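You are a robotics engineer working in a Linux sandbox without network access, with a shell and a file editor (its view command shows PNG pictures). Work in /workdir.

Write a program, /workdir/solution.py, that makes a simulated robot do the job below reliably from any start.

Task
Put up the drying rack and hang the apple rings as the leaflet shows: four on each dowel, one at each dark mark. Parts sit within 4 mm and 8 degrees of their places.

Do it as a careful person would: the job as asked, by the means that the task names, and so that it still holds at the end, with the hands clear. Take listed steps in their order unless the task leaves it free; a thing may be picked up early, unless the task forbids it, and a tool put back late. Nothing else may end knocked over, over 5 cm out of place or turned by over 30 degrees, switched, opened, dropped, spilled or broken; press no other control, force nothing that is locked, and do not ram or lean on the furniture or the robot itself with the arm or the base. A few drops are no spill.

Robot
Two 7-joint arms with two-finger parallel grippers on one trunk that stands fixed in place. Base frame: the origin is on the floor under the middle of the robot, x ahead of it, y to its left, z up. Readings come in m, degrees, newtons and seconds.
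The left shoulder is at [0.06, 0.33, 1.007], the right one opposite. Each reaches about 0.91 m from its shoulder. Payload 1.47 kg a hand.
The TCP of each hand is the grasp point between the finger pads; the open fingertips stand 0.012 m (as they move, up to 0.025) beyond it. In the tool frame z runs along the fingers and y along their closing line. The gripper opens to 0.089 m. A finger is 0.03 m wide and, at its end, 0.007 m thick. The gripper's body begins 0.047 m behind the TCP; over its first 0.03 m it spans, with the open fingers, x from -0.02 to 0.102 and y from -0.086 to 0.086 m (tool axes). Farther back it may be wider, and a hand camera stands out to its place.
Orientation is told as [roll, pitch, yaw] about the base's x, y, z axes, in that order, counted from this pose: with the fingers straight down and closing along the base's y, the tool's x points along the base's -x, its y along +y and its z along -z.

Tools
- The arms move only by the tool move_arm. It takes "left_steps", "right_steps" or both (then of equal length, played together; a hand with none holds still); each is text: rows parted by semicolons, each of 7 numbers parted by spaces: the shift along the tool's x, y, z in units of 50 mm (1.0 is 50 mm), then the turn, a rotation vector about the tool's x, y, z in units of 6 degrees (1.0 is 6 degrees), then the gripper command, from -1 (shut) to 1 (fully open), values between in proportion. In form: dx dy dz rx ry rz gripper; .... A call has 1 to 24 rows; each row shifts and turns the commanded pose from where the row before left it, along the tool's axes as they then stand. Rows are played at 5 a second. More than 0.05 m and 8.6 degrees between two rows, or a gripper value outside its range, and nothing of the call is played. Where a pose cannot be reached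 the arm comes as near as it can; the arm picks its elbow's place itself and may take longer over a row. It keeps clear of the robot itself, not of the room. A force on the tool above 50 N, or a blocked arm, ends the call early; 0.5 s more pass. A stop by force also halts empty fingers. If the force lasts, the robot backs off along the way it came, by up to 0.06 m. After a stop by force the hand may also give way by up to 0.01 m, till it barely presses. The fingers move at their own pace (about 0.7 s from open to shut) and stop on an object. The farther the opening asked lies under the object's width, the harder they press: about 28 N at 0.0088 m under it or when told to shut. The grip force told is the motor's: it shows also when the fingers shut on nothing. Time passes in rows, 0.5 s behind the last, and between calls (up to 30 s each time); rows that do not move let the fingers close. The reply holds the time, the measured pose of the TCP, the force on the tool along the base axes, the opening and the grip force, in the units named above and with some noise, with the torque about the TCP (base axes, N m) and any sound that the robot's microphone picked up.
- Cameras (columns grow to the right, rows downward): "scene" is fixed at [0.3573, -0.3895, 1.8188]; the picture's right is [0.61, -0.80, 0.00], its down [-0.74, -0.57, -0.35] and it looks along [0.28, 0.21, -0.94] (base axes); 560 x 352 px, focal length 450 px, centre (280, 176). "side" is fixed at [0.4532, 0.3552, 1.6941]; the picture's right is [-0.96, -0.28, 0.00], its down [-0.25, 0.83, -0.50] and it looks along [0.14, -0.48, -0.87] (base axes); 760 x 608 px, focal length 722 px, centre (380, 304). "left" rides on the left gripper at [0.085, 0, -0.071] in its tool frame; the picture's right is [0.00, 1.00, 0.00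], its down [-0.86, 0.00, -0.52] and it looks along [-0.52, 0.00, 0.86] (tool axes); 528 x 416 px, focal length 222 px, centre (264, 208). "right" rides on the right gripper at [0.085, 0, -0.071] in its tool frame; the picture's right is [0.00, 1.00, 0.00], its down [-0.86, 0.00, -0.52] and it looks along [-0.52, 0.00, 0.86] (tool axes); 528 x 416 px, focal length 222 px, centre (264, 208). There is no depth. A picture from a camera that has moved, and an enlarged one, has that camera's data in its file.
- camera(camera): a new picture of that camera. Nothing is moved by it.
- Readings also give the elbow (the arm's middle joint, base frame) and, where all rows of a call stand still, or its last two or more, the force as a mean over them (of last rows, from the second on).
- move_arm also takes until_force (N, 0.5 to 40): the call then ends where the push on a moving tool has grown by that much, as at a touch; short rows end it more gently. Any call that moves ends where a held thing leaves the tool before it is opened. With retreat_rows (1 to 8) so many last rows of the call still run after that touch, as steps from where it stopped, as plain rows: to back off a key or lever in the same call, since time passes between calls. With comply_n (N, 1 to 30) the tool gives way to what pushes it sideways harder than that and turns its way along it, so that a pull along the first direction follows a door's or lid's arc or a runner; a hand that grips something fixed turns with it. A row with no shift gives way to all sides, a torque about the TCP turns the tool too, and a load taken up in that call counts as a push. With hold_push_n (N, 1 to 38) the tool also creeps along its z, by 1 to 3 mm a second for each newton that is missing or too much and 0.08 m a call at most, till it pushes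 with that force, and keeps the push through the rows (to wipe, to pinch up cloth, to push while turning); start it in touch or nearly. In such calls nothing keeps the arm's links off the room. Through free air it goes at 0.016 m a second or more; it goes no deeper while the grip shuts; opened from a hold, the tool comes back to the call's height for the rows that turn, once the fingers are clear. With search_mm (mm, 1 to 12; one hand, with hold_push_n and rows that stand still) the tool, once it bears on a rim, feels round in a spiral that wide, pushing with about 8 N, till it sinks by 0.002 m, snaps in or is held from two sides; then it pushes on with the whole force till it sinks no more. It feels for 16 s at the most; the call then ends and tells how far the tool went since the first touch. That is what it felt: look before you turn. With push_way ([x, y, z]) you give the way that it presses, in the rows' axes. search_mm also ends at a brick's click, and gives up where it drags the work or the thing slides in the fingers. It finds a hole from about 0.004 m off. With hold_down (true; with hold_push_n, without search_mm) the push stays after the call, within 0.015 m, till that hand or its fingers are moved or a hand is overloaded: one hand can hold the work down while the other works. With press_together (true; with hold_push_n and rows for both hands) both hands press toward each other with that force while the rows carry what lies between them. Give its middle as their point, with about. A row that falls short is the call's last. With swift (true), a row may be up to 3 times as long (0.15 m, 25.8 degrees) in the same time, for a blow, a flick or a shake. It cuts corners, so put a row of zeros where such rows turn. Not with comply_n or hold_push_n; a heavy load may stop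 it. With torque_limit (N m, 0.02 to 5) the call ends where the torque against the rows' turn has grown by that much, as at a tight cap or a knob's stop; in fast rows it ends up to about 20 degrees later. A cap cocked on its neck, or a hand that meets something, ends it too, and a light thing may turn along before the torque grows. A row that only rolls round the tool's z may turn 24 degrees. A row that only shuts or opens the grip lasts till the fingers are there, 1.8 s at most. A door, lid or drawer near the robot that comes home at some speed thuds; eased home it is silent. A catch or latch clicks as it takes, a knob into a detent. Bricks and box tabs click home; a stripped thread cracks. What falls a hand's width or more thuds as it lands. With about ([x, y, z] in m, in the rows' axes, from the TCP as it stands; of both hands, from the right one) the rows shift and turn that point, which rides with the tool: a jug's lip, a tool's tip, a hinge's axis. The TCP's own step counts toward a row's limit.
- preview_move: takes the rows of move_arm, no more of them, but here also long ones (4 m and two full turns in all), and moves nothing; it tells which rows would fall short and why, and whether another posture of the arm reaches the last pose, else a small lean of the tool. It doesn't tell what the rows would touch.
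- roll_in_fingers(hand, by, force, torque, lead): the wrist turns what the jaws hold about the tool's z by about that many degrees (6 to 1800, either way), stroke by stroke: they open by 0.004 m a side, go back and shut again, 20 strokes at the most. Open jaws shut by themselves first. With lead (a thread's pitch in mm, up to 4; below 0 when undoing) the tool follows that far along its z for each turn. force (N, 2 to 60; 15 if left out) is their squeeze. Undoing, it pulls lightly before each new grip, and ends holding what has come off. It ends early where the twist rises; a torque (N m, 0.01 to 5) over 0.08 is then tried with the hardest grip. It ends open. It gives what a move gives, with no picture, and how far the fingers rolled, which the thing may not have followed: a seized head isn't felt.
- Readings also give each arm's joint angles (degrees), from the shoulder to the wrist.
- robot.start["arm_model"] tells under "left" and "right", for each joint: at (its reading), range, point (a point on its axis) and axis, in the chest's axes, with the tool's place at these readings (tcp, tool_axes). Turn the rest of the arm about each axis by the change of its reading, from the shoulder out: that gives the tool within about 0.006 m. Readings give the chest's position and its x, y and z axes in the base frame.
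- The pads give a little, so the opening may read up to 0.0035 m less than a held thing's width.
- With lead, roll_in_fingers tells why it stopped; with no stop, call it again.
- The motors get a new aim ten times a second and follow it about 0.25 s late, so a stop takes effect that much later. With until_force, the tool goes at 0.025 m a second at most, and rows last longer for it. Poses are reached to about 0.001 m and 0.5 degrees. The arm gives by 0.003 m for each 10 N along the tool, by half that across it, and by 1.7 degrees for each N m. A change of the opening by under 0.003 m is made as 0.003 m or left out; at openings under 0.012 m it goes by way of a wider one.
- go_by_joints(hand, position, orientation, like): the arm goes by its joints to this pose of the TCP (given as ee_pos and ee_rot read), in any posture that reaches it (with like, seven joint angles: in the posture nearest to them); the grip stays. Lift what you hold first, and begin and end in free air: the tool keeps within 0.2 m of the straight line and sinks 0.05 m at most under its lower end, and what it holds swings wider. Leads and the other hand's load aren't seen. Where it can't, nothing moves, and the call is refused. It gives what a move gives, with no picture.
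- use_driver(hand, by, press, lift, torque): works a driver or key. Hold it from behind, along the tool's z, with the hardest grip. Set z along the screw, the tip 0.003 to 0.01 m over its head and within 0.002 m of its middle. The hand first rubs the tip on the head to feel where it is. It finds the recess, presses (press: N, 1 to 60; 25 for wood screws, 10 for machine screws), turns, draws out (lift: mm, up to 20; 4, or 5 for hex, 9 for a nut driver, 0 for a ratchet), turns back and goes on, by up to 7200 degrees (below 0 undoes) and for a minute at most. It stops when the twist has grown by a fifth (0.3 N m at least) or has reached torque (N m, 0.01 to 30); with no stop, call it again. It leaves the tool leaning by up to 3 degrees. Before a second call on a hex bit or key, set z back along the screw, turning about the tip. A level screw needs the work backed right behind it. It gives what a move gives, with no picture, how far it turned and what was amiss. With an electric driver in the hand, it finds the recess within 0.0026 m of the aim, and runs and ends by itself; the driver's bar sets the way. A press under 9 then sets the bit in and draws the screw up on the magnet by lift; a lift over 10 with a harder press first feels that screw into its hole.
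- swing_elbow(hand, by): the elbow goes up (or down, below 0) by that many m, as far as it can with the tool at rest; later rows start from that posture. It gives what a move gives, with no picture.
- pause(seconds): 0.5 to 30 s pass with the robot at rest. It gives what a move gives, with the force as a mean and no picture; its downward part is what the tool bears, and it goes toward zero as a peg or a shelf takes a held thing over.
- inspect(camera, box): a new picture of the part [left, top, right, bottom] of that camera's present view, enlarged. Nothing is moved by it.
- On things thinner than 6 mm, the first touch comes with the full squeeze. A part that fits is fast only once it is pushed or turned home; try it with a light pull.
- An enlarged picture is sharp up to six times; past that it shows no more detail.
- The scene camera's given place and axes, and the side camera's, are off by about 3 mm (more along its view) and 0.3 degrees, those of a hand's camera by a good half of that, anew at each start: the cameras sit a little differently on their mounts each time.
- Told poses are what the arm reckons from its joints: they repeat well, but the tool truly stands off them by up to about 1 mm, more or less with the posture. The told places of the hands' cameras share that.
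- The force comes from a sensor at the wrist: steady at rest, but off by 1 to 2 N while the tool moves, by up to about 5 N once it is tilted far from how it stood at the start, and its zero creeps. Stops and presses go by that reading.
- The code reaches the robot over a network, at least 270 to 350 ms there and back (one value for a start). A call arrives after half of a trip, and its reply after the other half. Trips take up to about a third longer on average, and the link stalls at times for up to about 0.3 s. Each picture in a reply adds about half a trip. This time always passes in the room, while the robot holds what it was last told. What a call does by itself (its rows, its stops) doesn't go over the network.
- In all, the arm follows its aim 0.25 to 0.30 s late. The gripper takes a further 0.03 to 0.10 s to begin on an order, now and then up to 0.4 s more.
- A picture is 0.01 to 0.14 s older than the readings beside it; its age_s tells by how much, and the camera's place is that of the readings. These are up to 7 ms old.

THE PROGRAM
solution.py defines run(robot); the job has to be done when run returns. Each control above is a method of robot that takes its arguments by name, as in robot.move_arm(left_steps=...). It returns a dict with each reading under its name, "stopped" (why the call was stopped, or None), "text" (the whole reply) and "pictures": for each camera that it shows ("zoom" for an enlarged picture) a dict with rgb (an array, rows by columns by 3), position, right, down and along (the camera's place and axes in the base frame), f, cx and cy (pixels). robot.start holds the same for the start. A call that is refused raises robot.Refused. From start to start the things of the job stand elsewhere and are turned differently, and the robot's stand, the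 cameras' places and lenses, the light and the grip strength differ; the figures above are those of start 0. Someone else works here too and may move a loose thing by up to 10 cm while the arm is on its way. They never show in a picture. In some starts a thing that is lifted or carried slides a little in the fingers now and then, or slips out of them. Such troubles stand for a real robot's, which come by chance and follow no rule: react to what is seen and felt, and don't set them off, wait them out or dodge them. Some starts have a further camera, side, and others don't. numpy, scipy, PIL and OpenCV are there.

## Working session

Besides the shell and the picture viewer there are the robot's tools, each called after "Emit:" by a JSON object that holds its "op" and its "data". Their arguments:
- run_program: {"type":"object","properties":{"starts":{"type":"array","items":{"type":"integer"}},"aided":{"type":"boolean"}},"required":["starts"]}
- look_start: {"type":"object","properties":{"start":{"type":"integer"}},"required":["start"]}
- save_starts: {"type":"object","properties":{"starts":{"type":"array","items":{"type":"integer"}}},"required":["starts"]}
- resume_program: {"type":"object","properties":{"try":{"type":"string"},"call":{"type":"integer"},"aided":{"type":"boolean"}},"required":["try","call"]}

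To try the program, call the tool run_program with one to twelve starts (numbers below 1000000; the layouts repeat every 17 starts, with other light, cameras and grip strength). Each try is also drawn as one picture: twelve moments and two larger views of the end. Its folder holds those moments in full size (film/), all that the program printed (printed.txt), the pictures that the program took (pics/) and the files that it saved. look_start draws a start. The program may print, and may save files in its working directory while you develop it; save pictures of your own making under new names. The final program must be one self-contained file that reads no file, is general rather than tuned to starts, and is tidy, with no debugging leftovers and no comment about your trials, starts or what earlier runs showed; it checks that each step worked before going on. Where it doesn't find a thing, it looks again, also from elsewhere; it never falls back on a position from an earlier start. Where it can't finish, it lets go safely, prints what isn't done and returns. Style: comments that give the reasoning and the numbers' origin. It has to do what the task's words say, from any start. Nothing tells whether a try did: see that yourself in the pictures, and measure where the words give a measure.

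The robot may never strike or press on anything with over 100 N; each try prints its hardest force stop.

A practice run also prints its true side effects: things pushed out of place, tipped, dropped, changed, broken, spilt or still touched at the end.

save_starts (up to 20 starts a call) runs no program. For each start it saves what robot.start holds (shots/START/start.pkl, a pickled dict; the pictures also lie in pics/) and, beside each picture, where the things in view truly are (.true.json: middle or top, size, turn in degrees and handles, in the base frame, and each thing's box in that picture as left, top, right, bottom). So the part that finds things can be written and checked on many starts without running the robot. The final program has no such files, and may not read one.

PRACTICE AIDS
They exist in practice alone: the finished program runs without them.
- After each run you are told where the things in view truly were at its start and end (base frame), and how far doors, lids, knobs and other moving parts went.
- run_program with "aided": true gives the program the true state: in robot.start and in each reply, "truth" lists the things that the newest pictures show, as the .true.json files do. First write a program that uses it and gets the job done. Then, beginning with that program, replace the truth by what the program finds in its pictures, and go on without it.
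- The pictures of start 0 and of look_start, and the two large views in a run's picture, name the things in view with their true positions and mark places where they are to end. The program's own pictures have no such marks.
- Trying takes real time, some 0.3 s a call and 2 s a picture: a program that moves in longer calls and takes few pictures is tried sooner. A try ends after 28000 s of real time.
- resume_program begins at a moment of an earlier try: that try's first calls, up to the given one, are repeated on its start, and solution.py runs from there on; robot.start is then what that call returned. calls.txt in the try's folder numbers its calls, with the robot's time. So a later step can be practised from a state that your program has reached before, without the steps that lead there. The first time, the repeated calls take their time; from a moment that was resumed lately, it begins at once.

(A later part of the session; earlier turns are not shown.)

```bash
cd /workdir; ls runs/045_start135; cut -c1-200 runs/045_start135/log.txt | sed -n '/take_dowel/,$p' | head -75
```

```text
calls.txt
film
film.png
fits.pkl
log.txt
pics
printed.txt
solution.py
stock.pkl
  221 > take_dowel right 1
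  230   m19 look_closely s Dowel ok 0.95 105 moved [-1.6 -0.3 1.0] 0.3 axis [-0.2 89.8 0.1]
  235   guarded True went [0.1 -1.2 -23.3] left [-0.6 0.5 1.0] dF [0.4 0.2 -0.4] T [-8.0 0.0 0.0]
  238   grasp True 0.0079 27.8 J [2.0 48.0 -17.0 85.0 -134.0 -52.0 49.0]
  252   m20 measure_dowel m Dowel ok 0.83 72 moved [-1.6 -0.4 0.1] 0.3 axis [-0.3 89.7 -0.2]
  253 > take_ring left -0.063
  261   m21 look_closely s Ring ok 0.94 150 moved [0.4 -0.8 0.1] 0.0 axis [-0.0 -0.0 90.0]
  267   guarded True went [-0.8 0.1 -22.2] left [0.1 0.1 0.3] dF [0.0 -0.3 0.0] T [2.0 9.0 1.0]
  268   grasp True 0.0561 6.3 J [26.0 54.0 -2.0 104.0 14.0 -34.0 -4.0]
  272 > thread left 1 -0.063
  278   hop left True [-7.0 47.0 26.0 109.0 -14.0 -17.0 78.0] [-2.0 0.0 3.0 0.0 7.0 0.0 -8.0]
  283   m22 sight m Ring ok 0.81 131 moved [-0.2 -0.0 0.3] 0.8 axis [-0.3 86.9 3.1]
  283   m23 tip 0.69 36 moved [2.2 -0.0 -0.6]
  298   m24 look_at_hung_ring s Ring ok 0.71 126 moved [0.4 2.3 -0.5] 1.6 axis [-0.3 89.1 0.8]
  298   m25 measure_dowel m Dowel ok 0.85 146 moved [0.2 0.1 0.0] 0.1 axis [0.7 89.3 -0.2]
  300 > take_ring left -0.021
  312   m26 look_closely s Ring ok 0.95 150 moved [0.2 -0.5 0.1] 0.0 axis [-0.0 -0.0 90.0]
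  318   guarded True went [-0.8 -1.1 -22.4] left [0.2 0.7 0.1] dF [0.1 -0.4 0.2] T [4.0 14.0 3.0]
  320   grasp True 0.0561 7.0 J [27.0 45.0 1.0 124.0 16.0 -46.0 -4.0]
  324 > thread left 1 -0.021
  334   m27 sight m Ring ok 0.84 133 moved [-0.2 -0.1 0.3] 1.3 axis [-0.4 82.9 7.1]
  334   m28 tip 0.73 36 moved [0.4 -0.0 0.9]
  350   m29 look_at_hung_ring s Ring ok 0.80 128 moved [0.3 -0.3 -0.1] 3.2 axis [3.4 86.4 1.2]
  350   m30 measure_dowel m Dowel ok 0.89 116 moved [-0.0 -0.0 0.3] 0.4 axis [0.1 89.0 1.0]
  353 > take_ring left 0.021
  361   m31 look_closely s Ring ok 0.94 150 moved [0.0 -0.5 -0.1] 0.0 axis [-0.0 -0.0 90.0]
  370   guarded True went [0.3 0.8 -23.3] left [0.1 -0.7 1.0] dF [0.2 0.3 0.1] T [0.0 16.0 -4.0]
  371   grasp True 0.0564 6.3 J [13.0 42.0 0.0 135.0 -1.0 -54.0 -1.0]
  376 > thread left 1 0.021
  387   m32 sight m Ring ok 0.82 135 moved [-0.2 -0.0 -0.7] 1.0 axis [0.2 89.5 -0.4]
  387   m33 tip 0.73 36 moved [0.9 0.0 -1.1]
  401   m34 look_at_hung_ring s Ring ok 0.80 125 moved [-0.3 0.4 -0.6] 5.6 axis [5.9 84.1 -0.3]
  401   m35 measure_dowel m Dowel ok 0.86 97 moved [0.0 -0.0 0.0] 0.2 axis [0.4 89.5 -0.2]
  401 > take_ring left 0.063
  410   m36 look_closely s Ring ok 0.96 150 moved [0.7 -0.1 -0.0] 0.1 axis [1.3 7.5 82.4]
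  415   guarded True went [0.3 -0.5 -21.7] left [-0.0 0.0 -0.0] dF [0.1 0.1 0.1] T [-1.0 10.0 -5.0]
  416   grasp True 0.0564 7.5 J [-2.0 54.0 4.0 104.0 -24.0 -37.0 16.0]
  421 > thread left 1 0.063
  421 ! left stopped in row 23 (left hand): the held thing left the tool; the commanded pose is now the measured one
  426 TROUBLE a hand lost what it held @ sight go_low move check
a hand lost what it held
  426 > recover
  428   forget ('Ring', '[713.1 61.8 799.4]') recover
  432   guarded True went [-0.2 -0.1 51.0] left [0.2 0.1 -1.0] dF [0.1 0.2 0.2] T [-1.0 1.0 -1.0]
  433 > survey list
  442   m37 drop_moved m Base ok 0.79 632 moved [2.2 -3.6 0.0] 0.4 axis [0.5 89.5 0.0]
  442   stock 4 5 missing [] gone []
  442     thing Ring new [648.4 12.0 754.5] z [0.0 -0.0 1.0]
  445 > take_ring left 0.063
  451   m38 look_closely s Ring ok 0.94 150 moved [-0.7 -0.1 -0.3] 0.0 axis [-0.0 0.0 90.0]
  456   guarded True went [-0.8 -0.2 -22.0] left [0.5 -0.3 0.4] dF [-0.1 0.0 0.5] T [10.0 5.0 2.0]
  457   grasp True 0.0551 3.7 J [12.0 57.0 -3.0 95.0 -70.0 -45.0 32.0]
  463 > thread left 1 0.063
  471 ! left heard: thud
  471 ! left stopped in row 9 (left hand): the held thing left the tool; the commanded pose is now the measured one
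  473 TROUBLE a hand lost what it held @ travel go_low move check
a hand lost what it held
  473 > recover
  475   forget ('Ring', '[756.5 -14.1 880.3]') recover
  479   guarded True went [-10.2 27.2 39.9] left [-0.5 0.1 0.6] dF [-0.5 -0.3 0.2] T [6.0 -2.0 3.0]
  480 > survey list
  490   m39 drop_moved m Base ok 0.78 683 moved [0.1 0.1 0.0] 0.0 axis [0.6 89.4 0.0]
  490   stock 5 5 missing ['Ring'] gone []
  496   m40 find_base_again m Base ok 0.86 101 moved [-1.0 -0.2 0.0] 0.0 axis [0.6 89.4 0.0]
  496   rack found
  496   stock 6 5 missing ['Ring'] gone []
  514   m41 drop_moved m Base FAIL 0.70 1101 moved [1.2 0.1 0.0] 0.1 axis [0.6 89.4 0.0]
  514   m42 drop_moved s Base ok 0.70 1101 moved [1.2 0.1 0.0] 0.1 axis [0.6 89.4 0.0]
  514   stock 7 8 missing ['Ring'] gone []
  525   m43 find_base_again m Base ok 0.84 101 moved [-0.8 -0.4 0.0] 0.1 axis [0.6 89.4 0.0]
  525   rack found
  525   stock 8 8 missing ['Ring'] gone []
  542   swing failed left [598.1 -229.6 1050.0] [31.4 8.2 -0.5 120.8 -41.6 26.2 64.9]
  542   m44 drop_moved m Base FAIL 0.72 1359 moved [0.7 0.2 0.0] 0.1 axis [0.6 89.4 0.0]
  542   m45 drop_moved s Base ok 0.72 1377 moved [0.7 0.2 0.0] 0.1 axis [0.6 89.4 0.0]
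```

View /workdir/runs/045_start135/film.png

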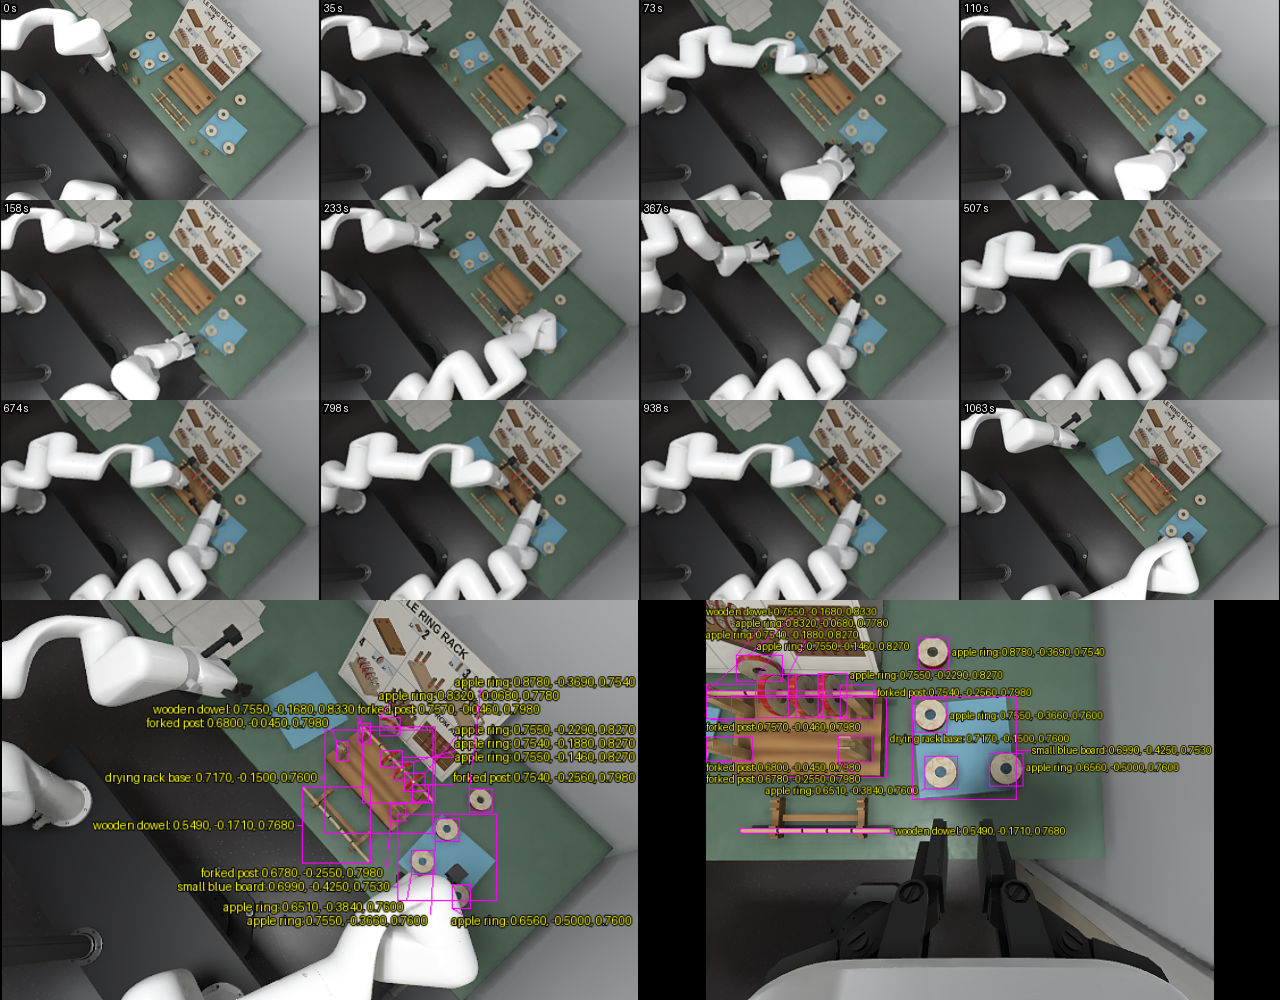

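```bash
cd /workdir && for s in 58 51; do echo == $s; grep -n "calibrate\|Base\|insert\|guarded False\|TROUBLE\|> set_post\|feel" runs/045_start$s/log.txt | cut -c1-190 | head -48; done
```

```text
== 58
1:   12   calibrate left True [84.3 -0.9 -67.2]
2:   24   calibrate right True [84.0 -0.2 -69.1]
5:   44   m0 drop_moved m Base ok 0.79 2094 moved [-0.1 -0.1 0.0] 0.1 axis [-1.9 88.1 0.0]
7:   44 > set_post 1 1
11:   68 > insert left 1 1
12:   73   m2 insert m Post ok 0.79 44 moved [-0.5 0.0 0.2] 0.3 axis [-0.1 -0.1 89.8]
13:   73   m3 find_base_again m Base ok 0.95 59 moved [-1.3 -1.2 0.0] 0.0 axis [-1.9 88.1 0.0]
14:   82   guarded False went [0.2 -0.5 -18.8] left [0.1 0.3 -8.4] dF [-0.4 0.0 1.2] T [5.0 -1.0 3.0] J [28.0 56.0 5.0 65.0 -39.0 35.0 59.0]
15:   86   m4 insert m Post ok 0.72 60 moved [-1.0 0.0 0.2] 0.2 axis [-0.1 0.1 89.8]
16:   86 > set_post -1 1
20:  105 > insert left -1 1
21:  110   m6 insert m Post ok 0.88 51 moved [-0.1 0.0 0.2] 0.3 axis [-0.4 0.1 89.6]
22:  110   m7 find_base_again m Base ok 0.90 49 moved [-0.4 0.3 0.0] 0.1 axis [-2.1 87.9 0.0]
23:  115   guarded False went [-0.1 0.1 -18.7] left [-0.2 -0.3 -8.1] dF [-0.4 -0.2 1.0] T [4.0 1.0 2.0] J [31.0 44.0 4.0 82.0 -34.0 35.0 60.0]
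24:  118   m8 insert m Post ok 0.73 66 moved [-0.4 0.4 0.2] 0.4 axis [-0.1 0.1 89.8]
25:  118 > set_post 1 -1
29:  138 > insert right 1 -1
30:  143   m10 insert m Post ok 0.83 49 moved [-0.2 -0.1 0.3] 0.6 axis [-0.7 -0.0 89.3]
31:  143   m11 find_base_again m Base ok 0.93 63 moved [0.6 -1.1 0.0] 0.2 axis [-1.9 88.1 0.0]
32:  151   guarded False went [0.5 -0.1 -0.5] left [-0.8 -0.5 -26.2] dF [-0.2 -0.1 0.5] T [1.0 19.0 4.0] J [-8.0 39.0 17.0 93.0 -28.0 25.0 24.0]
34:  170 TROUBLE the post does not go in @ attempt step set_post insert
38:  182   m12 drop_moved m Base ok 0.78 1046 moved [-1.4 -1.8 0.0] 0.7 axis [-1.2 88.8 0.0]
45:  197   guarded False went [0.2 -0.1 -31.5] left [-0.3 0.3 -13.6] dF [-0.1 0.0 0.6] T [3.0 21.0 8.0] J [7.0 31.0 -12.0 122.0 -23.0 -17.0 25.0]
47:  202 > set_post 1 -1
51:  214 > insert right 1 -1
52:  217   m18 insert m Post ok 0.78 43 moved [-0.0 0.5 0.2] 0.5 axis [-0.5 0.1 89.5]
53:  217   m19 find_base_again m Base ok 0.94 59 moved [-0.1 0.1 0.0] 0.1 axis [-1.1 88.9 0.0]
54:  225   guarded False went [0.8 -0.6 -5.5] left [-1.1 0.1 -21.6] dF [0.2 0.0 0.0] T [5.0 20.0 6.0] J [2.0 36.0 4.0 101.0 -24.0 9.0 25.0]
56:  233   m20 insert m Post ok 0.74 60 moved [-1.0 -0.2 0.3] 0.5 axis [-0.2 -0.1 89.8]
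57:  233 > set_post -1 -1
61:  250 > insert right -1 -1
62:  255   m22 insert m Post ok 0.87 44 moved [-0.1 -0.1 0.2] 0.5 axis [-0.5 -0.1 89.5]
63:  255   m23 find_base_again m Base ok 0.80 44 moved [0.0 0.3 0.0] 0.2 axis [-0.9 89.1 0.0]
64:  264   guarded False went [-0.2 -0.5 -18.8] left [-0.2 0.5 -8.2] dF [-0.3 -0.1 0.9] T [0.0 20.0 3.0] J [25.0 27.0 -14.0 120.0 26.0 -1.0 -14.0]
65:  268   m24 insert m Post ok 0.74 58 moved [-0.4 -0.1 0.2] 0.5 axis [-0.2 -0.2 89.8]
109:  505   m47 find_base_again m Base ok 0.84 99 moved [-0.5 -0.5 0.0] 0.1 axis [-1.0 89.0 0.0]
113:  518   m49 find_base_again m Base ok 0.76 145 moved [-0.1 0.1 0.0] 0.0 axis [-1.0 89.0 0.0]
123:  543   m55 find_base_again m Base ok 0.79 147 moved [0.0 -0.0 0.0] 0.0 axis [-1.1 88.9 0.0]
139:  598   m63 find_base_again m Base ok 0.83 140 moved [-0.3 0.2 0.0] 0.0 axis [-1.1 88.9 0.0]
188:  806   m91 find_base_again m Base FAIL 0.67 106 moved [1.8 -0.6 0.0] 0.0 axis [-1.1 88.9 0.0]
189:  806   m92 find_base_again s Base ok 0.67 106 moved [1.8 -0.6 0.0] 0.0 axis [-1.1 88.9 0.0]
193:  820   m94 find_base_again m Base ok 0.78 108 moved [-0.3 0.4 0.0] 0.1 axis [-1.0 89.0 0.0]
203:  846   m100 find_base_again m Base FAIL 0.71 120 moved [-0.1 -0.1 0.0] 0.1 axis [-1.1 88.9 0.0]
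204:  846   m101 find_base_again s Base ok 0.71 120 moved [-0.1 -0.0 0.0] 0.1 axis [-1.1 88.9 0.0]
224:  916   m110 find_base_again m Base FAIL 0.58 117 moved [-0.4 0.3 0.0] 0.0 axis [-1.1 88.9 0.0]
225:  916   m111 find_base_again s Base FAIL 0.58 117 moved [-0.4 0.4 0.0] 0.0 axis [-1.1 88.9 0.0]
226:  916 TROUBLE the base is not where it was @ true_row inspect_row overlook find_base_again
230:  937   m112 drop_moved m Base ok 0.78 1044 moved [-0.6 0.5 0.0] 0.1 axis [-1.0 89.0 0.0]
== 51
1:   13   calibrate left True [84.1 -0.1 -66.5]
2:   24   calibrate right True [84.2 1.3 -72.4]
5:   44   m0 drop_moved m Base ok 0.84 2094 moved [0.0 0.5 0.0] 0.3 axis [0.5 89.5 0.0]
7:   44 > set_post 1 1
11:   65 > insert left 1 1
12:   71   m2 insert m Post ok 0.79 44 moved [-0.7 -0.0 0.1] 0.3 axis [-0.7 0.3 89.2]
13:   71   m3 find_base_again m Base ok 0.88 60 moved [-1.1 -0.8 0.0] 0.1 axis [0.4 89.6 0.0]
14:   81   guarded False went [0.2 0.1 -19.3] left [0.3 0.3 -7.8] dF [-0.1 0.5 0.9] T [-3.0 4.0 -1.0] J [27.0 58.0 7.0 62.0 -40.0 36.0 57.0]
15:   84   m4 insert m Post ok 0.75 59 moved [-0.6 -0.1 -0.3] 0.5 axis [0.2 0.2 89.7]
16:   84 > set_post -1 1
20:  102 > insert left -1 1
23:  111   m6 insert m Post ok 0.67 40 moved [-0.4 0.1 0.1] 0.5 axis [0.4 -0.0 89.6]
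24:  111   m7 find_base_again m Base ok 0.93 41 moved [0.1 -0.2 0.0] 0.3 axis [0.1 89.9 0.0]
25:  120   guarded False went [-1.0 -0.4 -5.8] left [0.5 -0.2 -21.4] dF [-0.1 0.3 0.0] T [-7.0 4.0 -4.0] J [70.0 51.0 -44.0 95.0 10.0 11.0 39.0]
27:  128   m8 insert m Post ok 0.91 51 moved [-1.6 -1.2 0.3] 0.4 axis [-0.1 -0.3 89.7]
28:  128 > set_post 1 -1
32:  147 > insert right 1 -1
33:  154   m10 insert m Post ok 0.88 49 moved [-0.6 -0.5 0.3] 0.4 axis [-0.6 0.0 89.4]
34:  154   m11 find_base_again m Base ok 0.97 66 moved [-0.8 -0.1 0.0] 0.2 axis [0.3 89.7 0.0]
35:  162   guarded False went [-0.1 -1.1 -5.3] left [0.1 0.8 -21.0] dF [0.2 -0.4 -0.1] T [7.0 -4.0 5.0] J [24.0 38.0 -20.0 95.0 20.0 22.0 -5.0]
37:  184   m12 insert m Post ok 0.84 65 moved [-0.1 -2.3 0.3] 0.7 axis [-0.1 -0.1 89.9]
38:  184 > set_post -1 -1
42:  199 > insert right -1 -1
43:  203   m14 insert m Post ok 0.77 27 moved [-0.7 0.0 0.4] 0.3 axis [0.3 -0.2 89.6]
44:  203   m15 find_base_again m Base ok 0.92 40 moved [0.2 -2.4 0.0] 0.3 axis [0.0 90.0 0.0]
45:  212   guarded False went [-1.1 -0.6 -18.8] left [0.6 0.0 -8.5] dF [0.0 -0.3 1.1] T [8.0 2.0 8.0] J [15.0 28.0 -2.0 124.0 32.0 -16.0 -20.0]
46:  216   m16 insert m Post ok 0.91 51 moved [-0.5 -0.3 0.6] 0.4 axis [-0.3 -0.1 89.7]
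93:  453   m39 find_base_again m Base ok 0.84 121 moved [-0.7 -1.0 0.0] 0.5 axis [-0.5 89.5 0.0]
97:  464   m41 find_base_again m Base ok 0.82 137 moved [0.3 0.1 0.0] 0.0 axis [-0.6 89.4 0.0]
107:  488   m47 find_base_again m Base ok 0.83 142 moved [0.0 -0.1 0.0] 0.0 axis [-0.5 89.5 0.0]
123:  540   m55 find_base_again m Base ok 0.83 139 moved [0.3 0.0 0.0] 0.1 axis [-0.6 89.4 0.0]
172:  752   m83 find_base_again m Base ok 0.83 108 moved [-0.1 0.4 0.0] 0.5 axis [-0.1 89.9 0.0]
176:  765   m85 find_base_again m Base ok 0.84 122 moved [-0.1 0.4 0.0] 0.1 axis [0.0 90.0 0.0]
186:  787   m91 find_base_again m Base ok 0.83 124 moved [0.0 0.0 0.0] 0.0 axis [-0.0 90.0 0.0]
202:  838   m99 find_base_again m Base ok 0.83 120 moved [0.4 -0.4 0.0] 0.0 axis [-0.0 90.0 0.0]
210:  838   m105 find_base_again m Base ok 0.84 124 moved [-0.0 -0.1 0.0] 0.0 axis [-0.0 90.0 0.0]
217:  838   m111 find_base_again m Base ok 0.84 124 moved [0.0 0.0 0.0] 0.0 axis [-0.0 90.0 0.0]
```

```bash
cd /workdir && cat src/z_dev.py
```

```text
# ---- development instrumentation
import pickle as _pk, sys as _sys, traceback as _tb
_T={'n':0, 'job':None, 'log':[], 'stock':[], 'calls':0}
def _say(*a):
    j=_T['job'];print('%5.0f'%(j.left.readings['time'] if j else 0),*a)
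def _mm(v): return '['+' '.join('%.1f'%x for x in np.atleast_1d(v)*1000)+']'
def _dg(v): return '['+' '.join('%.1f'%x for x in np.atleast_1d(v))+']'
_KIND={'Base':'rack base','Post':'forked','Dowel':'wooden dowel','Ring':'apple ring','Mat':'blue'}
_note=Hand.note
def _n(self,reply):
    for l in reply.get('text','').split('\n'):
        if any(k in l for k in ('short by','leant','thud','sound','heard','blocked','left the tool','keeps clear','itself')): _say('!',self.name,l[:200])
    return _note(self,reply)
Hand.note=_n
_pic=Hand.picture
def _p(self,raw,reply):
    p=_pic(self,raw,reply);p.raw=raw;p.hand=self.name;p.truth=reply.get('truth');return p
Hand.picture=_p
def _strip(p): return dict(hand=p.hand,eye=p.eye,told=np.array(p.raw['position']),axes=p.axes,f=p.f,cx=p.raw['cx'],cy=p.raw['cy'],hands=[(b.pose.p,b.pose.R,b.half,b.disc) for b in p.hands])
def _truth(kind,p,pictures):
    tr=[t for q in pictures for t in (q.truth or []) if _KIND[kind] in t['name'] and 'centre' in t]
    return min(tr,key=lambda t:norm(t['centre']-p)) if tr else None
_fit=fit
def fit(*a,**k):
    r=_fit(*a,**k)
    if _T.get('best') is None or r[1]>_T['best'][1]: _T['best']=r
    return r
def _logged(name):
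    f=getattr(World,name)
    def g(self,part,pictures,*a,**k):
        before=part.pose;_T['best']=None
        ok=f(self,part,pictures,*a,**k)
        who=_sys._getframe(1);who=(who.f_back if who.f_code.co_name in('measure_grip','measure_base','measure_hung_ring') else who).f_code.co_name
        if who=='confirm' or _T['best'] is None: return ok
        pose,support,count=_T['best'];kind=type(part).__name__;t=_truth(kind,pose.p,pictures)
        ax=2 if kind in('Ring','Post') else 1
        _say('  m%d'%_T['n'],who,name[0],kind,'ok' if ok else 'FAIL','%.2f'%support,count,'moved',_mm(pose.p-before.p),'%.1f'%before.gap_to(pose)[1],*(('err',_mm(pose.p-t['centre']),'true',t['yaw'],t['tilt']) if t else ()),'axis',_dg(np.degrees(np.arcsin(np.clip(pose.R[:,ax],-1,1)))))
        _T['log'].append(dict(n=_T['n'],who=who,kind=kind,before=(before.p,before.R),after=(pose.p,pose.R),play=a[0 if name=='measure' else 1],support=support,truth=t,others=[(b.pose.p,b.pose.R,b.half,b.disc) for b in self.others(part)],pics=[_strip(p) for p in pictures]))
        _T['n']+=1
        return ok
    setattr(World,name,g)
_logged('measure');_logged('seek')
def _things(w): return [(type(p).__name__,p.pose.p,p.pose.R,p.carried) for p in w.things]
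_ts=World.search
def _t(self,pictures,*a,**k):
    old={id(t):t.pose for t in self.things};keep=list(self.things)
    _T['stock'].append(dict(things=_things(self),pics=[_strip(p) for p in pictures],truth=[t for p in pictures for t in p.truth or []],bare=self.bare.copy()))
    _ts(self,pictures,*a,**k)
    _say('  stock',len(_T['stock'])-1,len(pictures),'missing',[k.__name__ for k in self.missing()],'gone',[(type(t).__name__,_mm(t.pose.p)) for t in keep if t not in self.things])
    for t in self.things:
        kind=type(t).__name__;tr=_truth(kind,t.pose.p,pictures)
        if (len(keep)>1 and (id(t) not in old or old[id(t)].gap_to(t.pose)[0]>.003)) or (tr and norm(t.pose.p-tr['centre'])>.004):
            _say('    thing',kind,'new' if id(t) not in old else 'old',_mm(t.pose.p),'z',_dg(t.pose.R[:,2]),*(('err',_mm(t.pose.p-tr['centre']),tr['yaw'],tr['tilt']) if tr else ()))
World.search=_t
_fg=World.forget
def _f2(self,*parts):
    _say('  forget',*[(type(t).__name__,_mm(t.pose.p)) for t in parts],_sys._getframe(1).f_code.co_name);_fg(self,*parts)
World.forget=_f2
_sr=World.search_rack
def _sr2(self,picture):
    keep=list(self.things);_sr(self,picture);_say('  rack found',*[(type(t).__name__,_mm(t.pose.p)) for t in self.things if t not in keep])
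World.search_rack=_sr2
_bf=best_fit
def best_fit(part,pictures,*a):
    r=_bf(part,pictures,*a)
    if type(part) is Tip:
        _say('  m%d'%_T['n'],'tip %.2f'%r[1],r[2],'moved',_mm(r[0].p-part.pose.p))
        _T['log'].append(dict(n=_T['n'],who='tip',kind='Tip',before=(part.pose.p,part.pose.R),after=(r[0].p,r[0].R),support=r[1],others=[],pics=[_strip(p) for p in pictures]));_T['n']+=1
    return r
_fd=Hand.feel_down
def _fd2(self):
    p=self.pose;_fd(self);_say('  felt',_mm(self.pose.p-p.p),self.readings['stopped'])
Hand.feel_down=_fd2
def _trace(cls,name):
    f=getattr(cls,name)
    def g(self,*a,**k):
        _say('>',name,*[getattr(x,'name',round(x,4) if isinstance(x,(int,float)) else type(x).__name__) for x in a])
        return f(self,*a,**k)
    setattr(cls,name,g)
for _f in 'set_post insert take_dowel take_ring thread lay shift_dowel lift_dowel survey recover move_hung_ring look_from_both_sides set_down true_row look_over_rack finish'.split():
    if hasattr(Job,_f): _trace(Job,_f)
_fe=Job.fetch
def _fe2(self,hand,parts,grips,*a):
    if parts: _say('> fetch',hand.name,grips.__name__,*[type(p).__name__+_mm(p.pose.p) for p in parts])
    return _fe(self,hand,parts,grips,*a)
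Job.fetch=_fe2
_ti=Trouble.__init__
def _tr(self,*a):
    _ti(self,*a);_say('TROUBLE',*a,'@',*[f.name for f in _tb.extract_stack() if len(f.name)>3 and f.name[0] not in '_<'][-4:])
Trouble.__init__=_tr
def _at(self,action,*arguments,times=1):
    def act(*a):
        try: action(*a)
        except Trouble: raise
        except Exception: print('EXC Error',_tb.format_exc()[-900:]);raise
    return _at0(self,act,*arguments,times=times)
_at0=Job.attempt;Job.attempt=_at
_sw=Hand.go_high
def _s(self,goal,then):
    r=_sw(self,goal,then)
    if not r: _say('  swing failed',self.name,_mm(goal.p),_dg(self.joints))
    return r
Hand.go_high=_s
_sw2=Hand.swing
def _s2(self,pose,joints,splits=2):
    r=_sw2(self,pose,joints,splits)
    if not r or splits<2 or np.abs(self.joints-joints).max()>8: _say('  hop',self.name,r,_dg(joints.round()),_dg((self.joints-joints).round()))
    return r
Hand.swing=_s2
_grasp=Hand.grasp
def _g(self,*a):
    r=_grasp(self,*a);_say('  grasp',r,self.gap,self.read('grasp_force'),'J',_dg(self.joints.round()));return r
Hand.grasp=_g
_mv=Hand.move
def _mv2(self,*stops,pace=0.04,guard=None):
    f0=np.array(self.read('ft_force'));p0=self.pose
    r=_mv(self,*stops,pace=pace,guard=guard)
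    if guard: _say('  guarded',r,'went',_mm(self.pose.p-p0.p),'left',_mm(stops[-1].p-self.pose.p),'dF',_dg(np.array(self.read('ft_force'))-f0),'T',_dg(100*np.array(self.read('torque'))),*(() if r else ('J',_dg(self.joints.round()))))
    return r
Hand.move=_mv2
_cal=Hand.calibrate
def _c(self):
    r=_cal(self);_say('  calibrate',self.name,r,_mm(self.mount.p));return r
Hand.calibrate=_c
_ro=Job.rings_off
def _ro2(self,row,share):
    r=_ro(self,row,share);bed=self.world.base.bed(row);R=self.world.rings_on(self.world.dowel_in(row))
    _say('  errors',row,_mm(self.shift_of(row)),_mm([bed.local(x.pose.p)[1]-m for x,m in zip(R,MARKS)]),_dg([angle_between(pointing(x.pose.R[:,2],Y),bed.R[:,1]) for x in R]),len(r));return r
Job.rings_off=_ro2
def _report(robot,job):
    T=[t for c in ('scene','left','right') for t in robot.camera(camera=c).get('truth',[]) if 'centre' in t]
    T=list({(t['name'],tuple(t['centre'])):t for t in T}.values())
    b=[t for t in T if 'rack base' in t['name']]
    if not b: return
    B=Pose(b[0]['centre'],turn(Z,b[0]['yaw']+90))
    for k in ('forked','wooden','apple'):
        print('END',k,*['%s y%d t%d'%(_mm(B.local(np.array(t['centre']))).replace('.0',''),(t['yaw']-b[0]['yaw']+45)%90-45,t['tilt']) for t in sorted(T,key=lambda t:(round(B.local(np.array(t['centre']))[0],1),t['centre'][1])) if k in t['name'] and t.get('yaw') is not None])
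_init=Job.__init__
def _i(self,robot):
    _init(self,robot);_T['job']=self
Job.__init__=_i
_run=run
def run(robot):
    import io,contextlib
    buf=io.StringIO()
    with contextlib.redirect_stdout(buf):
        try:
            if '_inject' in globals(): _inject(robot)
            _run(robot)
        except Exception: print('EXC',_tb.format_exc()[-900:])
        _say('finished')
        if 'truth' in robot.start: _report(robot,_T['job'])
    open('log.txt','w').write(buf.getvalue());_pk.dump(_T['log'],open('fits.pkl','wb'));_pk.dump(_T['stock'],open('stock.pkl','wb'))
    print('\n'.join(l[:120] for l in buf.getvalue().split('\n') if 'TROUBLE' in l or 'Error' in l or 'not done' in l)[-300:])
```

```bash
cd /workdir && grep -c felt runs/045_*/log.txt | xargs; grep -H "felt" runs/045_*/log.txt | cut -c1-200; grep -n -B12 -A22 "TROUBLE the ring does not hang" runs/045_start130/log.txt | cut -c1-170; for s in 130 134 136; do grep -B3 -A14 "TROUBLE a hand lost" runs/045_start$s/log.txt | grep "grasp\|!\|forget\|new\|thread" | cut -c1-150; done
```

```text
runs/045_start127/log.txt:0 runs/045_start128/log.txt:0 runs/045_start129/log.txt:0 runs/045_start130/log.txt:0 runs/045_start131/log.txt:0 runs/045_start132/log.txt:0 runs/045_start133/log.txt:1 runs/045_start134/log.txt:1 runs/045_start135/log.txt:1 runs/045_start136/log.txt:1 runs/045_start51/log.txt:2 runs/045_start58/log.txt:2
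runs/045_start133/log.txt:  186   felt [0.2 -4.4 -15.0] stopped in row 2 (right hand): it sank and bears again, or is held from two sides; the commanded pose is now the measured one
runs/045_start134/log.txt:  120   felt [0.3 0.7 -13.3] stopped in row 2 (left hand): it sank and bears again, or is held from two sides; the commanded pose is now the measured one
runs/045_start135/log.txt:  186   felt [-5.5 4.5 -15.2] stopped in row 2 (right hand): it sank and bears again, or is held from two sides; the commanded pose is now the measured one
runs/045_start136/log.txt:  126   felt [-2.1 1.0 -14.8] stopped in row 2 (left hand): it sank and bears again, or is held from two sides; the commanded pose is now the measured one
runs/045_start51/log.txt:  125   felt [-0.8 -2.3 -13.3] stopped in row 2 (left hand): it sank and bears again, or is held from two sides; the commanded pose is now the measured one
runs/045_start51/log.txt:  181   felt [1.1 -1.8 -13.1] None
runs/045_start58/log.txt:  168   felt [0.3 2.7 -1.5] None
runs/045_start58/log.txt:  230   felt [-0.7 -0.2 -13.3] stopped in row 2 (right hand): it sank and bears again, or is held from two sides; the commanded pose is now the measured one
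54-  246   m21 tip 0.69 36 moved [1.1 0.1 -2.5]
55-  259   m22 look_at_hung_ring s Ring ok 0.67 126 moved [0.8 -0.0 -0.7] 7.7 axis [4.7 85.3 0.1]
56-  259   m23 measure_dowel m Dowel ok 0.73 145 moved [-1.2 -0.1 1.0] 0.8 axis [-3.7 86.3 -0.1]
57-  262 > take_ring left -0.021
58-  271   m24 look_closely s Ring ok 0.94 150 moved [-0.2 0.7 -1.0] 0.0 axis [-0.0 0.0 90.0]
59-  277   guarded True went [0.5 0.1 -21.9] left [-0.3 -0.4 0.2] dF [-0.3 0.1 0.0] T [6.0 9.0 10.0]
60-  278   grasp True 0.0558 5.5 J [15.0 44.0 0.0 130.0 1.0 -50.0 -0.0]
61-  282 > thread left 1 -0.021
62-  293   m25 sight m Ring ok 0.79 130 moved [0.0 0.0 -0.2] 2.4 axis [-2.3 84.0 5.6]
63-  293   m26 tip 0.73 36 moved [3.3 0.2 -2.4]
64-  309   m27 look_at_hung_ring s Ring FAIL 0.60 123 moved [0.3 0.5 -0.7] 3.4 axis [1.0 89.0 -0.1]
65-  309   forget ('Ring', '[779.0 -87.5 870.4]') measure_hung_ring
66:  309 TROUBLE the ring does not hang where it should @ step work_on_row thread look_at_hung_ring
67-the ring does not hang where it should
68-  309 > recover
69-  311 > survey list
70-  322   m28 drop_moved m Base FAIL 0.61 715 moved [-0.6 1.1 0.0] 0.4 axis [-3.6 86.4 0.0]
71-  322   m29 drop_moved s Base ok 0.61 713 moved [-0.6 1.1 0.0] 0.4 axis [-3.6 86.4 0.0]
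72-  322   stock 2 5 missing ['Ring'] gone []
73-  330   m30 find_base_again m Base ok 0.74 97 moved [-0.5 0.1 0.0] 0.1 axis [-3.8 86.2 0.0]
74-  330   rack found ('Ring', '[779.1 -86.6 869.8]')
75-  330   stock 3 5 missing [] gone []
76-  334 > take_ring left 0.021
77-  341   m31 look_closely s Ring ok 0.95 150 moved [0.5 0.5 -0.8] 0.0 axis [-0.0 -0.0 90.0]
78-  346   guarded True went [-1.3 -0.1 -21.9] left [0.6 0.2 -0.2] dF [0.2 -0.2 0.4] T [2.0 7.0 6.0]
79-  348   grasp True 0.0558 5.6 J [0.0 43.0 1.0 131.0 -14.0 -51.0 1.0]
80-  352 > thread left 1 0.021
81-  363   m32 sight m Ring ok 0.79 128 moved [0.1 -0.0 -0.4] 2.2 axis [-4.9 84.7 -2.1]
82-  363   m33 tip 0.66 36 moved [0.2 0.0 0.6]
83-  380   m34 look_at_hung_ring s Ring ok 0.74 123 moved [0.2 0.1 -0.7] 2.1 axis [-2.3 87.2 1.6]
84-  380   m35 measure_dowel m Dowel ok 0.81 100 moved [-0.0 0.0 -0.9] 0.6 axis [-3.9 86.1 -0.4]
85-  382 > take_ring left 0.063
86-  394   m36 look_closely s Ring ok 0.90 150 moved [1.5 -1.9 -0.2] 0.0 axis [-0.0 -0.0 90.0]
87-  400   guarded True went [0.2 0.0 -21.7] left [0.1 -0.0 -0.8] dF [0.8 0.1 0.2] T [3.0 9.0 5.0]
88-  401   grasp True 0.0561 6.3 J [-13.0 73.0 36.0 70.0 26.0 -15.0 -62.0]
  741   grasp True 0.0564 7.9 J [4.0 44.0 0.0 130.0 36.0 -52.0 -4.0]
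  747 > thread right -1 0.063
  756 ! right stopped in row 5 (right hand): the held thing left the tool; the commanded pose is now the measured one
  758   forget ('Ring', '[733.4 -232.3 836.6]') recover
  778     thing Ring new [749.2 -260.5 784.8] z [0.1 -1.0 -0.0]
  549   grasp True 0.0559 6.7 J [-1.0 46.0 -2.0 93.0 131.0 22.0 -142.0]
  552 > thread right -1 -0.063
  552 ! right stopped in row 18 (right hand): the held thing left the tool; the commanded pose is now the measured one
  559   forget ('Ring', '[747.8 -352.6 795.4]') recover
  574     thing Ring new [744.9 -325.6 760.5] z [0.0 -0.0 1.0]
  594   grasp True 0.0557 6.3 J [-18.0 46.0 11.0 96.0 87.0 39.0 -132.0]
  598 > thread right -1 -0.063
  755 ! right stopped in row 15 (right hand): the held thing left the tool; the commanded pose is now the measured one
  758 TROUBLE a hand lost what it held @ work_on_row thread move check
  760   forget ('Ring', '[687.0 -114.0 876.4]') recover
  791   grasp True 0.0088 11.7 J [20.0 20.0 -4.0 114.0 -22.0 19.0 35.0]
```

```bash
cd /workdir && cat src/d_find.py; cat stock.py; cat lk.py | head -40
```

```text
# ---------------------------------------------------------------- finding things from scratch

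# Tints as (log R/G, log G/B), counted from the table's: neither shade nor a colour cast changes them.
TINTS = {'table': [(0, 0), (0.06, -0.04)], 'mat': [(-0.13, -0.25)], 'grey': [(0.2, -0.14)],
         'apple': [(0.26, 0), (0.6, 0.05), (0.9, 0.1)], 'light wood': [(0.33, 0.13), (0.35, 0.21)], 'dark wood': [(0.48, 0.27)]}
TABLE_TINT = (-0.19, 0.145)                 # counted from white
WHITE_PATCH = np.s_[-14:-2, 200:330]        # where a hand camera sees its own gripper's white body

# The plan of the table: cells of 2 mm, over all that the arms reach.
CELL, GRID_FROM, GRID_CELLS = 0.002, np.array([0.4, -0.8]), np.array([330, 750])


def stuffs(picture):
    """For each stuff, how much each pixel looks like it (0 to 1)."""
    tint = -np.diff(np.log(picture.rgb + 4))
    table = np.median(tint[WHITE_PATCH], (0, 1)) + np.float32(TABLE_TINT)
    for radius in (0.1, 0.06, 0.04):
        near = norm(tint - table) < radius
        table = tint[near].mean(0) if near.any() else table
    like = {name: np.exp(-0.5 * (np.min([norm(tint - table - t) for t in tints], 0) / 0.06) ** 2) + 1e-30
            for name, tints in TINTS.items()}
    total = sum(like.values())
    return {name: (value / total).astype(np.float32) for name, value in like.items()}


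def unhidden(picture, blocks, margin):
    """1 for the pixels that lie so many pixels or more beside all the blocks."""
    mask = np.ones(picture.rgb.shape[:2], np.float32)
    for block in blocks:
        points = block.skin(0.02)
        uv = picture.pixel(points[picture.depth(points) > 0.005])
        if len(uv) > 2:
            cv2.fillConvexPoly(mask, cv2.convexHull(uv.astype(np.int32)), 0)
    return cv2.erode(mask, np.ones((2 * margin + 1,) * 2))


class Survey:
    """Pictures from several places, laid over one another in the plan.

    A point inside a part has the part's tint in all of them; a point beside or above it does not.
    What the known blocks of a stuff cover does not count, lest they be found a second time.
    """

    def __init__(self, pictures, known):
        self.pictures = pictures
        self.masks = [unhidden(p, p.hands, 4) for p in pictures]
        self.stuffs = [{name: like * unhidden(p, known[name], 2) for name, like in stuffs(p).items()} for p in pictures]
        for like in self.stuffs if known[Base.stuff] else ():
            like[Post.stuff] += like[Base.stuff]        # beside the base, that is light wood in the shade
        self.layers = {}

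    def views(self, stuff, z):
        """Each picture's plan of a stuff at a height, and which cells of it that picture shows."""
        for picture, mask, like in zip(self.pictures, self.masks, self.stuffs):
            lens = np.array([[picture.f, 0, picture.centre[0]], [0, picture.f, picture.centre[1]], [0, 0, 1]])
            to_pixel = lens @ picture.axes @ np.column_stack([CELL * Y, CELL * X, np.r_[GRID_FROM, z] - picture.eye])
            plan = cv2.warpPerspective(np.dstack([like[stuff] * mask, mask]), to_pixel, GRID_CELLS[::-1],
                                       flags=cv2.INTER_LINEAR | cv2.WARP_INVERSE_MAP)
            yield plan[..., 0], plan[..., 1]

    def layer(self, stuff, z):
        """The share of the pictures that show the stuff, for each cell at a height."""
        key = stuff, round(z / CELL)
        if key not in self.layers:
            like, seen = np.sum(list(self.views(stuff, key[1] * CELL)), 0)
            self.layers[key] = like / (seen + 0.2)
        return self.layers[key]

    def bare(self):
        """The cells in which some picture shows the table or a mat."""
        bare = np.max([a[0] + b[0] for a, b in zip(self.views('table', TABLE), self.views('mat', TABLE))], 0) > 0.6
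        return cv2.morphologyEx(bare.astype(np.uint8), cv2.MORPH_OPEN, np.ones((5, 5)))

    def likeness(self, part):
        """For each cell: how much more of the part's stuff is inside it than round it, were it there."""
        size = np.abs(part.pose.R) @ part.half
        ticks = [CELL * np.arange(-n, n + 1) for n in (size[:2] / CELL).astype(int) + 5]
        cells = np.stack(np.meshgrid(*ticks, 0, indexing='ij'), -1)[:, :, 0]
        heights = part.pose.p[2] - np.arange(0.001 - size[2], size[2], 2 * part.half.min())
        out = np.array([part.block().distance(cells + z * Z) for z in heights])
        inside, halo = out < 0, (out > 0.002) & (out < 0.008)
        kernels = (inside / max(1, inside.sum()) - halo / halo.sum()).astype(np.float32)
        return sum(cv2.filter2D(self.layer(part.stuff, z), -1, k, borderType=cv2.BORDER_CONSTANT)
                   for z, k in zip(heights, kernels))

    def guesses(self, kind, ways, allowed):
        """The likely poses for a kind of part, the likeliest first."""
        ways = list(resting(kind, *ways))
        best, which = np.zeros(GRID_CELLS, np.float32), np.zeros(GRID_CELLS, int)
        for i, way in enumerate(ways):
            likeness = self.likeness(kind(way)) * allowed
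            which[likeness > best] = i
            best = np.maximum(best, likeness)
        peaks = np.argwhere((best > kind.likeness) & (best == cv2.dilate(best, np.ones((9, 9)))))
        for cell in sorted(peaks, key=lambda cell: -best[tuple(cell)])[:20]:
            yield ways[which[tuple(cell)]].shifted(np.r_[GRID_FROM + CELL * cell, 0])
from dev import *
import os
NAME={Base:'rack base',Mat:'blue',Post:'forked',Dowel:'wooden dowel',Ring:'apple'}
_J={}
def files(run):
    if run not in _J: _J[run]={f:json.load(open(f)) for f in glob.glob('runs/%s/pics/*.json'%run) if not f.endswith('true.json')}
    return _J[run]
def pic(run,p,after=''):
    c=sorted(f for f,d in files(run).items() if abs(d['f']-p['f'])<.06 and norm(np.array(d['position'])-p['told'])<1.5e-4 and abs(d['cx']-p['cx'])+abs(d['cy']-p['cy'])<.2 and f>after)
    P=Picture(raw(c[0].replace('.json','.png')),Pose(p['eye'],p['axes'].T),[Block(Pose(a,R),h,d) for a,R,h,d in p['hands']]);P.file=c[0];return P
def stock(run,n):
    S=pickle.load(open('runs/%s/stock.pkl'%run,'rb'));after='';prev=[]
    for s in S[:n+1]:
        same=prev and len(s['pics'])>=len(prev) and all(norm(a['eye']-b['eye'])==0 for a,b in zip(prev,s['pics']))
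        if not same: P=[]
        for p in s['pics'][len(P):]:
            P.append(pic(run,p,after));after=P[-1].file
        prev=s['pics']
    w=World();w.bare=s['bare'].copy()
    for k,p,R,c in s['things']:
        t=globals()[k](Pose(p,R));t.carried=c;w.things.append(t)
    if w.base: w.middle=w.base.pose.p
    T=list({(t['name'],tuple(t['centre'])):t for t in s['truth'] if 'centre' in t}.values())
    return w,P,T
def crops(P,c,half=60,k=2.5,items=()):
    ims=[];c=np.array(c)
    for p in P:
        if p.shows(c[None])[0]:
            u,v=p.pixel(c[None])[0].astype(int);im=draw(p,items,(),k);h=int(half*k);u,v=int(u*k),int(v*k)
            ims.append(np.pad(im,((h,h),(h,h),(0,0)))[v:v+2*h,u:u+2*h])
    return ims
from stock import *
run,n=sys.argv[1],int(sys.argv[2]);kind=globals()[sys.argv[3]];c=np.array(eval(sys.argv[4]))
w,P,T=stock(run,n);w.place_rest()
S=w.survey_of(P);w.map_table(S)
cell=np.rint((c[:2]-GRID_FROM)/CELL).astype(int);print('table',w.table[tuple(cell)])
for ways in (kind.laid_out,kind.fallen):
    best=max(((S.likeness(kind(g))[cell[0]-3:cell[0]+4,cell[1]-3:cell[1]+4].max(),g.p[2],g.R[:,2].round(2).tolist()) for g in resting(kind,*ways)));print(best)
    for g in S.guesses(kind,ways,w.table):
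        f=max((fit(kind(t),P,kind(g).play,.005,w.others(None)) for t in kind(g).twins()),key=lambda f:f[1]);print('  ',(g.p*1e3).round(),g.R[:,2].round(2),'%.2f'%f[1],f[2],w.is_vacant(kind(f[0])),(f[0].p*1e3).round())
ims=[]
for p,s in zip(P,S.stuffs):
    if p.shows(c[None])[0]:
        u,v=p.pixel(c[None])[0].astype(int);cut=lambda a:cv2.resize(np.pad(a,((50,50),(50,50),(0,0)))[v:v+100,u:u+100],None,fx=2,fy=2)
        ims.append(np.vstack([cut(p.rgb.clip(0,255).astype(np.uint8)),cut((np.dstack([s['dark wood'],s['light wood'],s['apple']])*255).astype(np.uint8))]))
sheet(ims[:7],7,'pics/f.png',1)
```

```bash
cd /workdir && for r in 029 032 036 042 045; do echo $r felt $(cat runs/${r}_*/log.txt | grep -c felt) of $(cat runs/${r}_*/log.txt | grep -c "> insert"); done; for s in 133 135 136 134; do echo == $s; grep -B5 -A1 "felt" runs/045_start$s/log.txt | cut -c1-170; grep -A6 felt runs/045_start$s/log.txt | grep Base | cut -c1-150; grep calibrate runs/045_start$s/log.txt; done
```

```text
029 felt 9 of 40
032 felt 4 of 48
036 felt 5 of 32
042 felt 7 of 34
045 felt 8 of 49
== 133
  166   grasp True 0.0181 28.3 J [10.0 8.0 -1.0 140.0 58.0 7.0 -68.0]
  167 > insert right -1 -1
  173   m14 insert m Post ok 0.81 50 moved [0.1 0.0 0.5] 0.2 axis [-0.1 -0.2 89.8]
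  173   m15 find_base_again m Base ok 0.88 48 moved [-0.2 1.3 0.0] 0.1 axis [-0.5 89.5 0.0]
  180   guarded False went [0.6 0.6 -3.3] left [-0.5 -0.9 -23.4] dF [-0.3 0.0 1.2] T [-2.0 1.0 0.0] J [32.0 34.0 -13.0 101.0 -8.0 20.0 29.0]
  186   felt [0.2 -4.4 -15.0] stopped in row 2 (right hand): it sank and bears again, or is held from two sides; the commanded pose is now the measured one
  190   m16 insert m Post ok 0.78 62 moved [0.0 -2.2 -0.0] 0.2 axis [0.1 -0.1 89.9]
   10   calibrate left True [84.6 -1.6 -73.1]
   21   calibrate right True [83.5 -1.6 -69.5]
== 135
  159   grasp True 0.0182 28.0 J [5.0 12.0 3.0 155.0 31.0 -31.0 -11.0]
  161 > insert right 1 -1
  166   m12 insert m Post ok 0.78 27 moved [-0.4 -0.0 0.1] 0.5 axis [0.4 -0.3 89.5]
  166   m13 find_base_again m Base ok 0.97 49 moved [-0.6 0.4 0.0] 0.2 axis [-0.4 89.6 0.0]
  174   guarded False went [0.1 0.1 -4.8] left [-0.9 0.3 -22.9] dF [-0.9 0.1 0.4] T [-5.0 15.0 -4.0] J [21.0 36.0 -11.0 107.0 34.0 -6.0 -21.0]
  186   felt [-5.5 4.5 -15.2] stopped in row 2 (right hand): it sank and bears again, or is held from two sides; the commanded pose is now the measured one
  190   m14 insert m Post ok 0.93 51 moved [-2.9 3.1 0.5] 2.0 axis [-1.1 1.6 88.0]
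   11   calibrate left True [84.5 -1.1 -70.9]
   21   calibrate right True [84.6 -1.6 -72.7]
== 136
  106   hop left True [23.0 22.0 -5.0 130.0 -4.0 -13.0 5.0] [2.0 -0.0 -4.0 -0.0 -8.0 -0.0 8.0]
  107   hop left True [41.0 25.0 -18.0 126.0 8.0 -11.0 5.0] [0.0 -0.0 -2.0 0.0 -12.0 -0.0 11.0]
  112   m6 insert m Post ok 0.83 27 moved [-0.9 0.0 0.6] 0.9 axis [0.7 -0.0 89.3]
  112   m7 find_base_again m Base ok 0.92 39 moved [1.5 0.7 0.0] 0.3 axis [0.6 89.4 0.0]
  121   guarded False went [-0.2 -0.3 -4.6] left [0.2 -0.0 -22.9] dF [-0.6 0.1 0.7] T [3.0 -6.0 0.0] J [71.0 51.0 -44.0 95.0 10.0 11.0 39.0]
  126   felt [-2.1 1.0 -14.8] stopped in row 2 (left hand): it sank and bears again, or is held from two sides; the commanded pose is now the measured one
  129   m8 insert m Post ok 0.94 46 moved [-0.7 0.4 -0.1] 0.4 axis [-0.4 0.1 89.6]
   13   calibrate left True [84.5 1.5 -73.9]
   25   calibrate right True [86.6 0.3 -72.3]
== 134
  101   grasp True 0.0179 27.9 J [34.0 18.0 -5.0 124.0 -63.0 28.0 104.0]
  103 > insert left -1 1
  107   m6 insert m Post ok 0.90 43 moved [-0.1 0.0 -0.3] 0.2 axis [-0.2 -0.1 89.7]
  107   m7 find_base_again m Base ok 0.92 43 moved [0.3 -0.8 0.0] 0.1 axis [-7.8 82.2 0.0]
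  116   guarded False went [-0.4 0.2 -6.9] left [0.4 0.3 -20.7] dF [-0.3 0.4 -0.1] T [10.0 11.0 7.0] J [34.0 41.0 3.0 87.0 -48.0 35.0 79.0]
  120   felt [0.3 0.7 -13.3] stopped in row 2 (left hand): it sank and bears again, or is held from two sides; the commanded pose is now the measured one
  123   m8 insert m Post ok 0.88 57 moved [-0.6 0.2 0.4] 0.2 axis [0.1 0.1 89.9]
   12   calibrate left True [85.2 -2.1 -72.6]
   24   calibrate right True [84.0 -0.8 -70.3]
```

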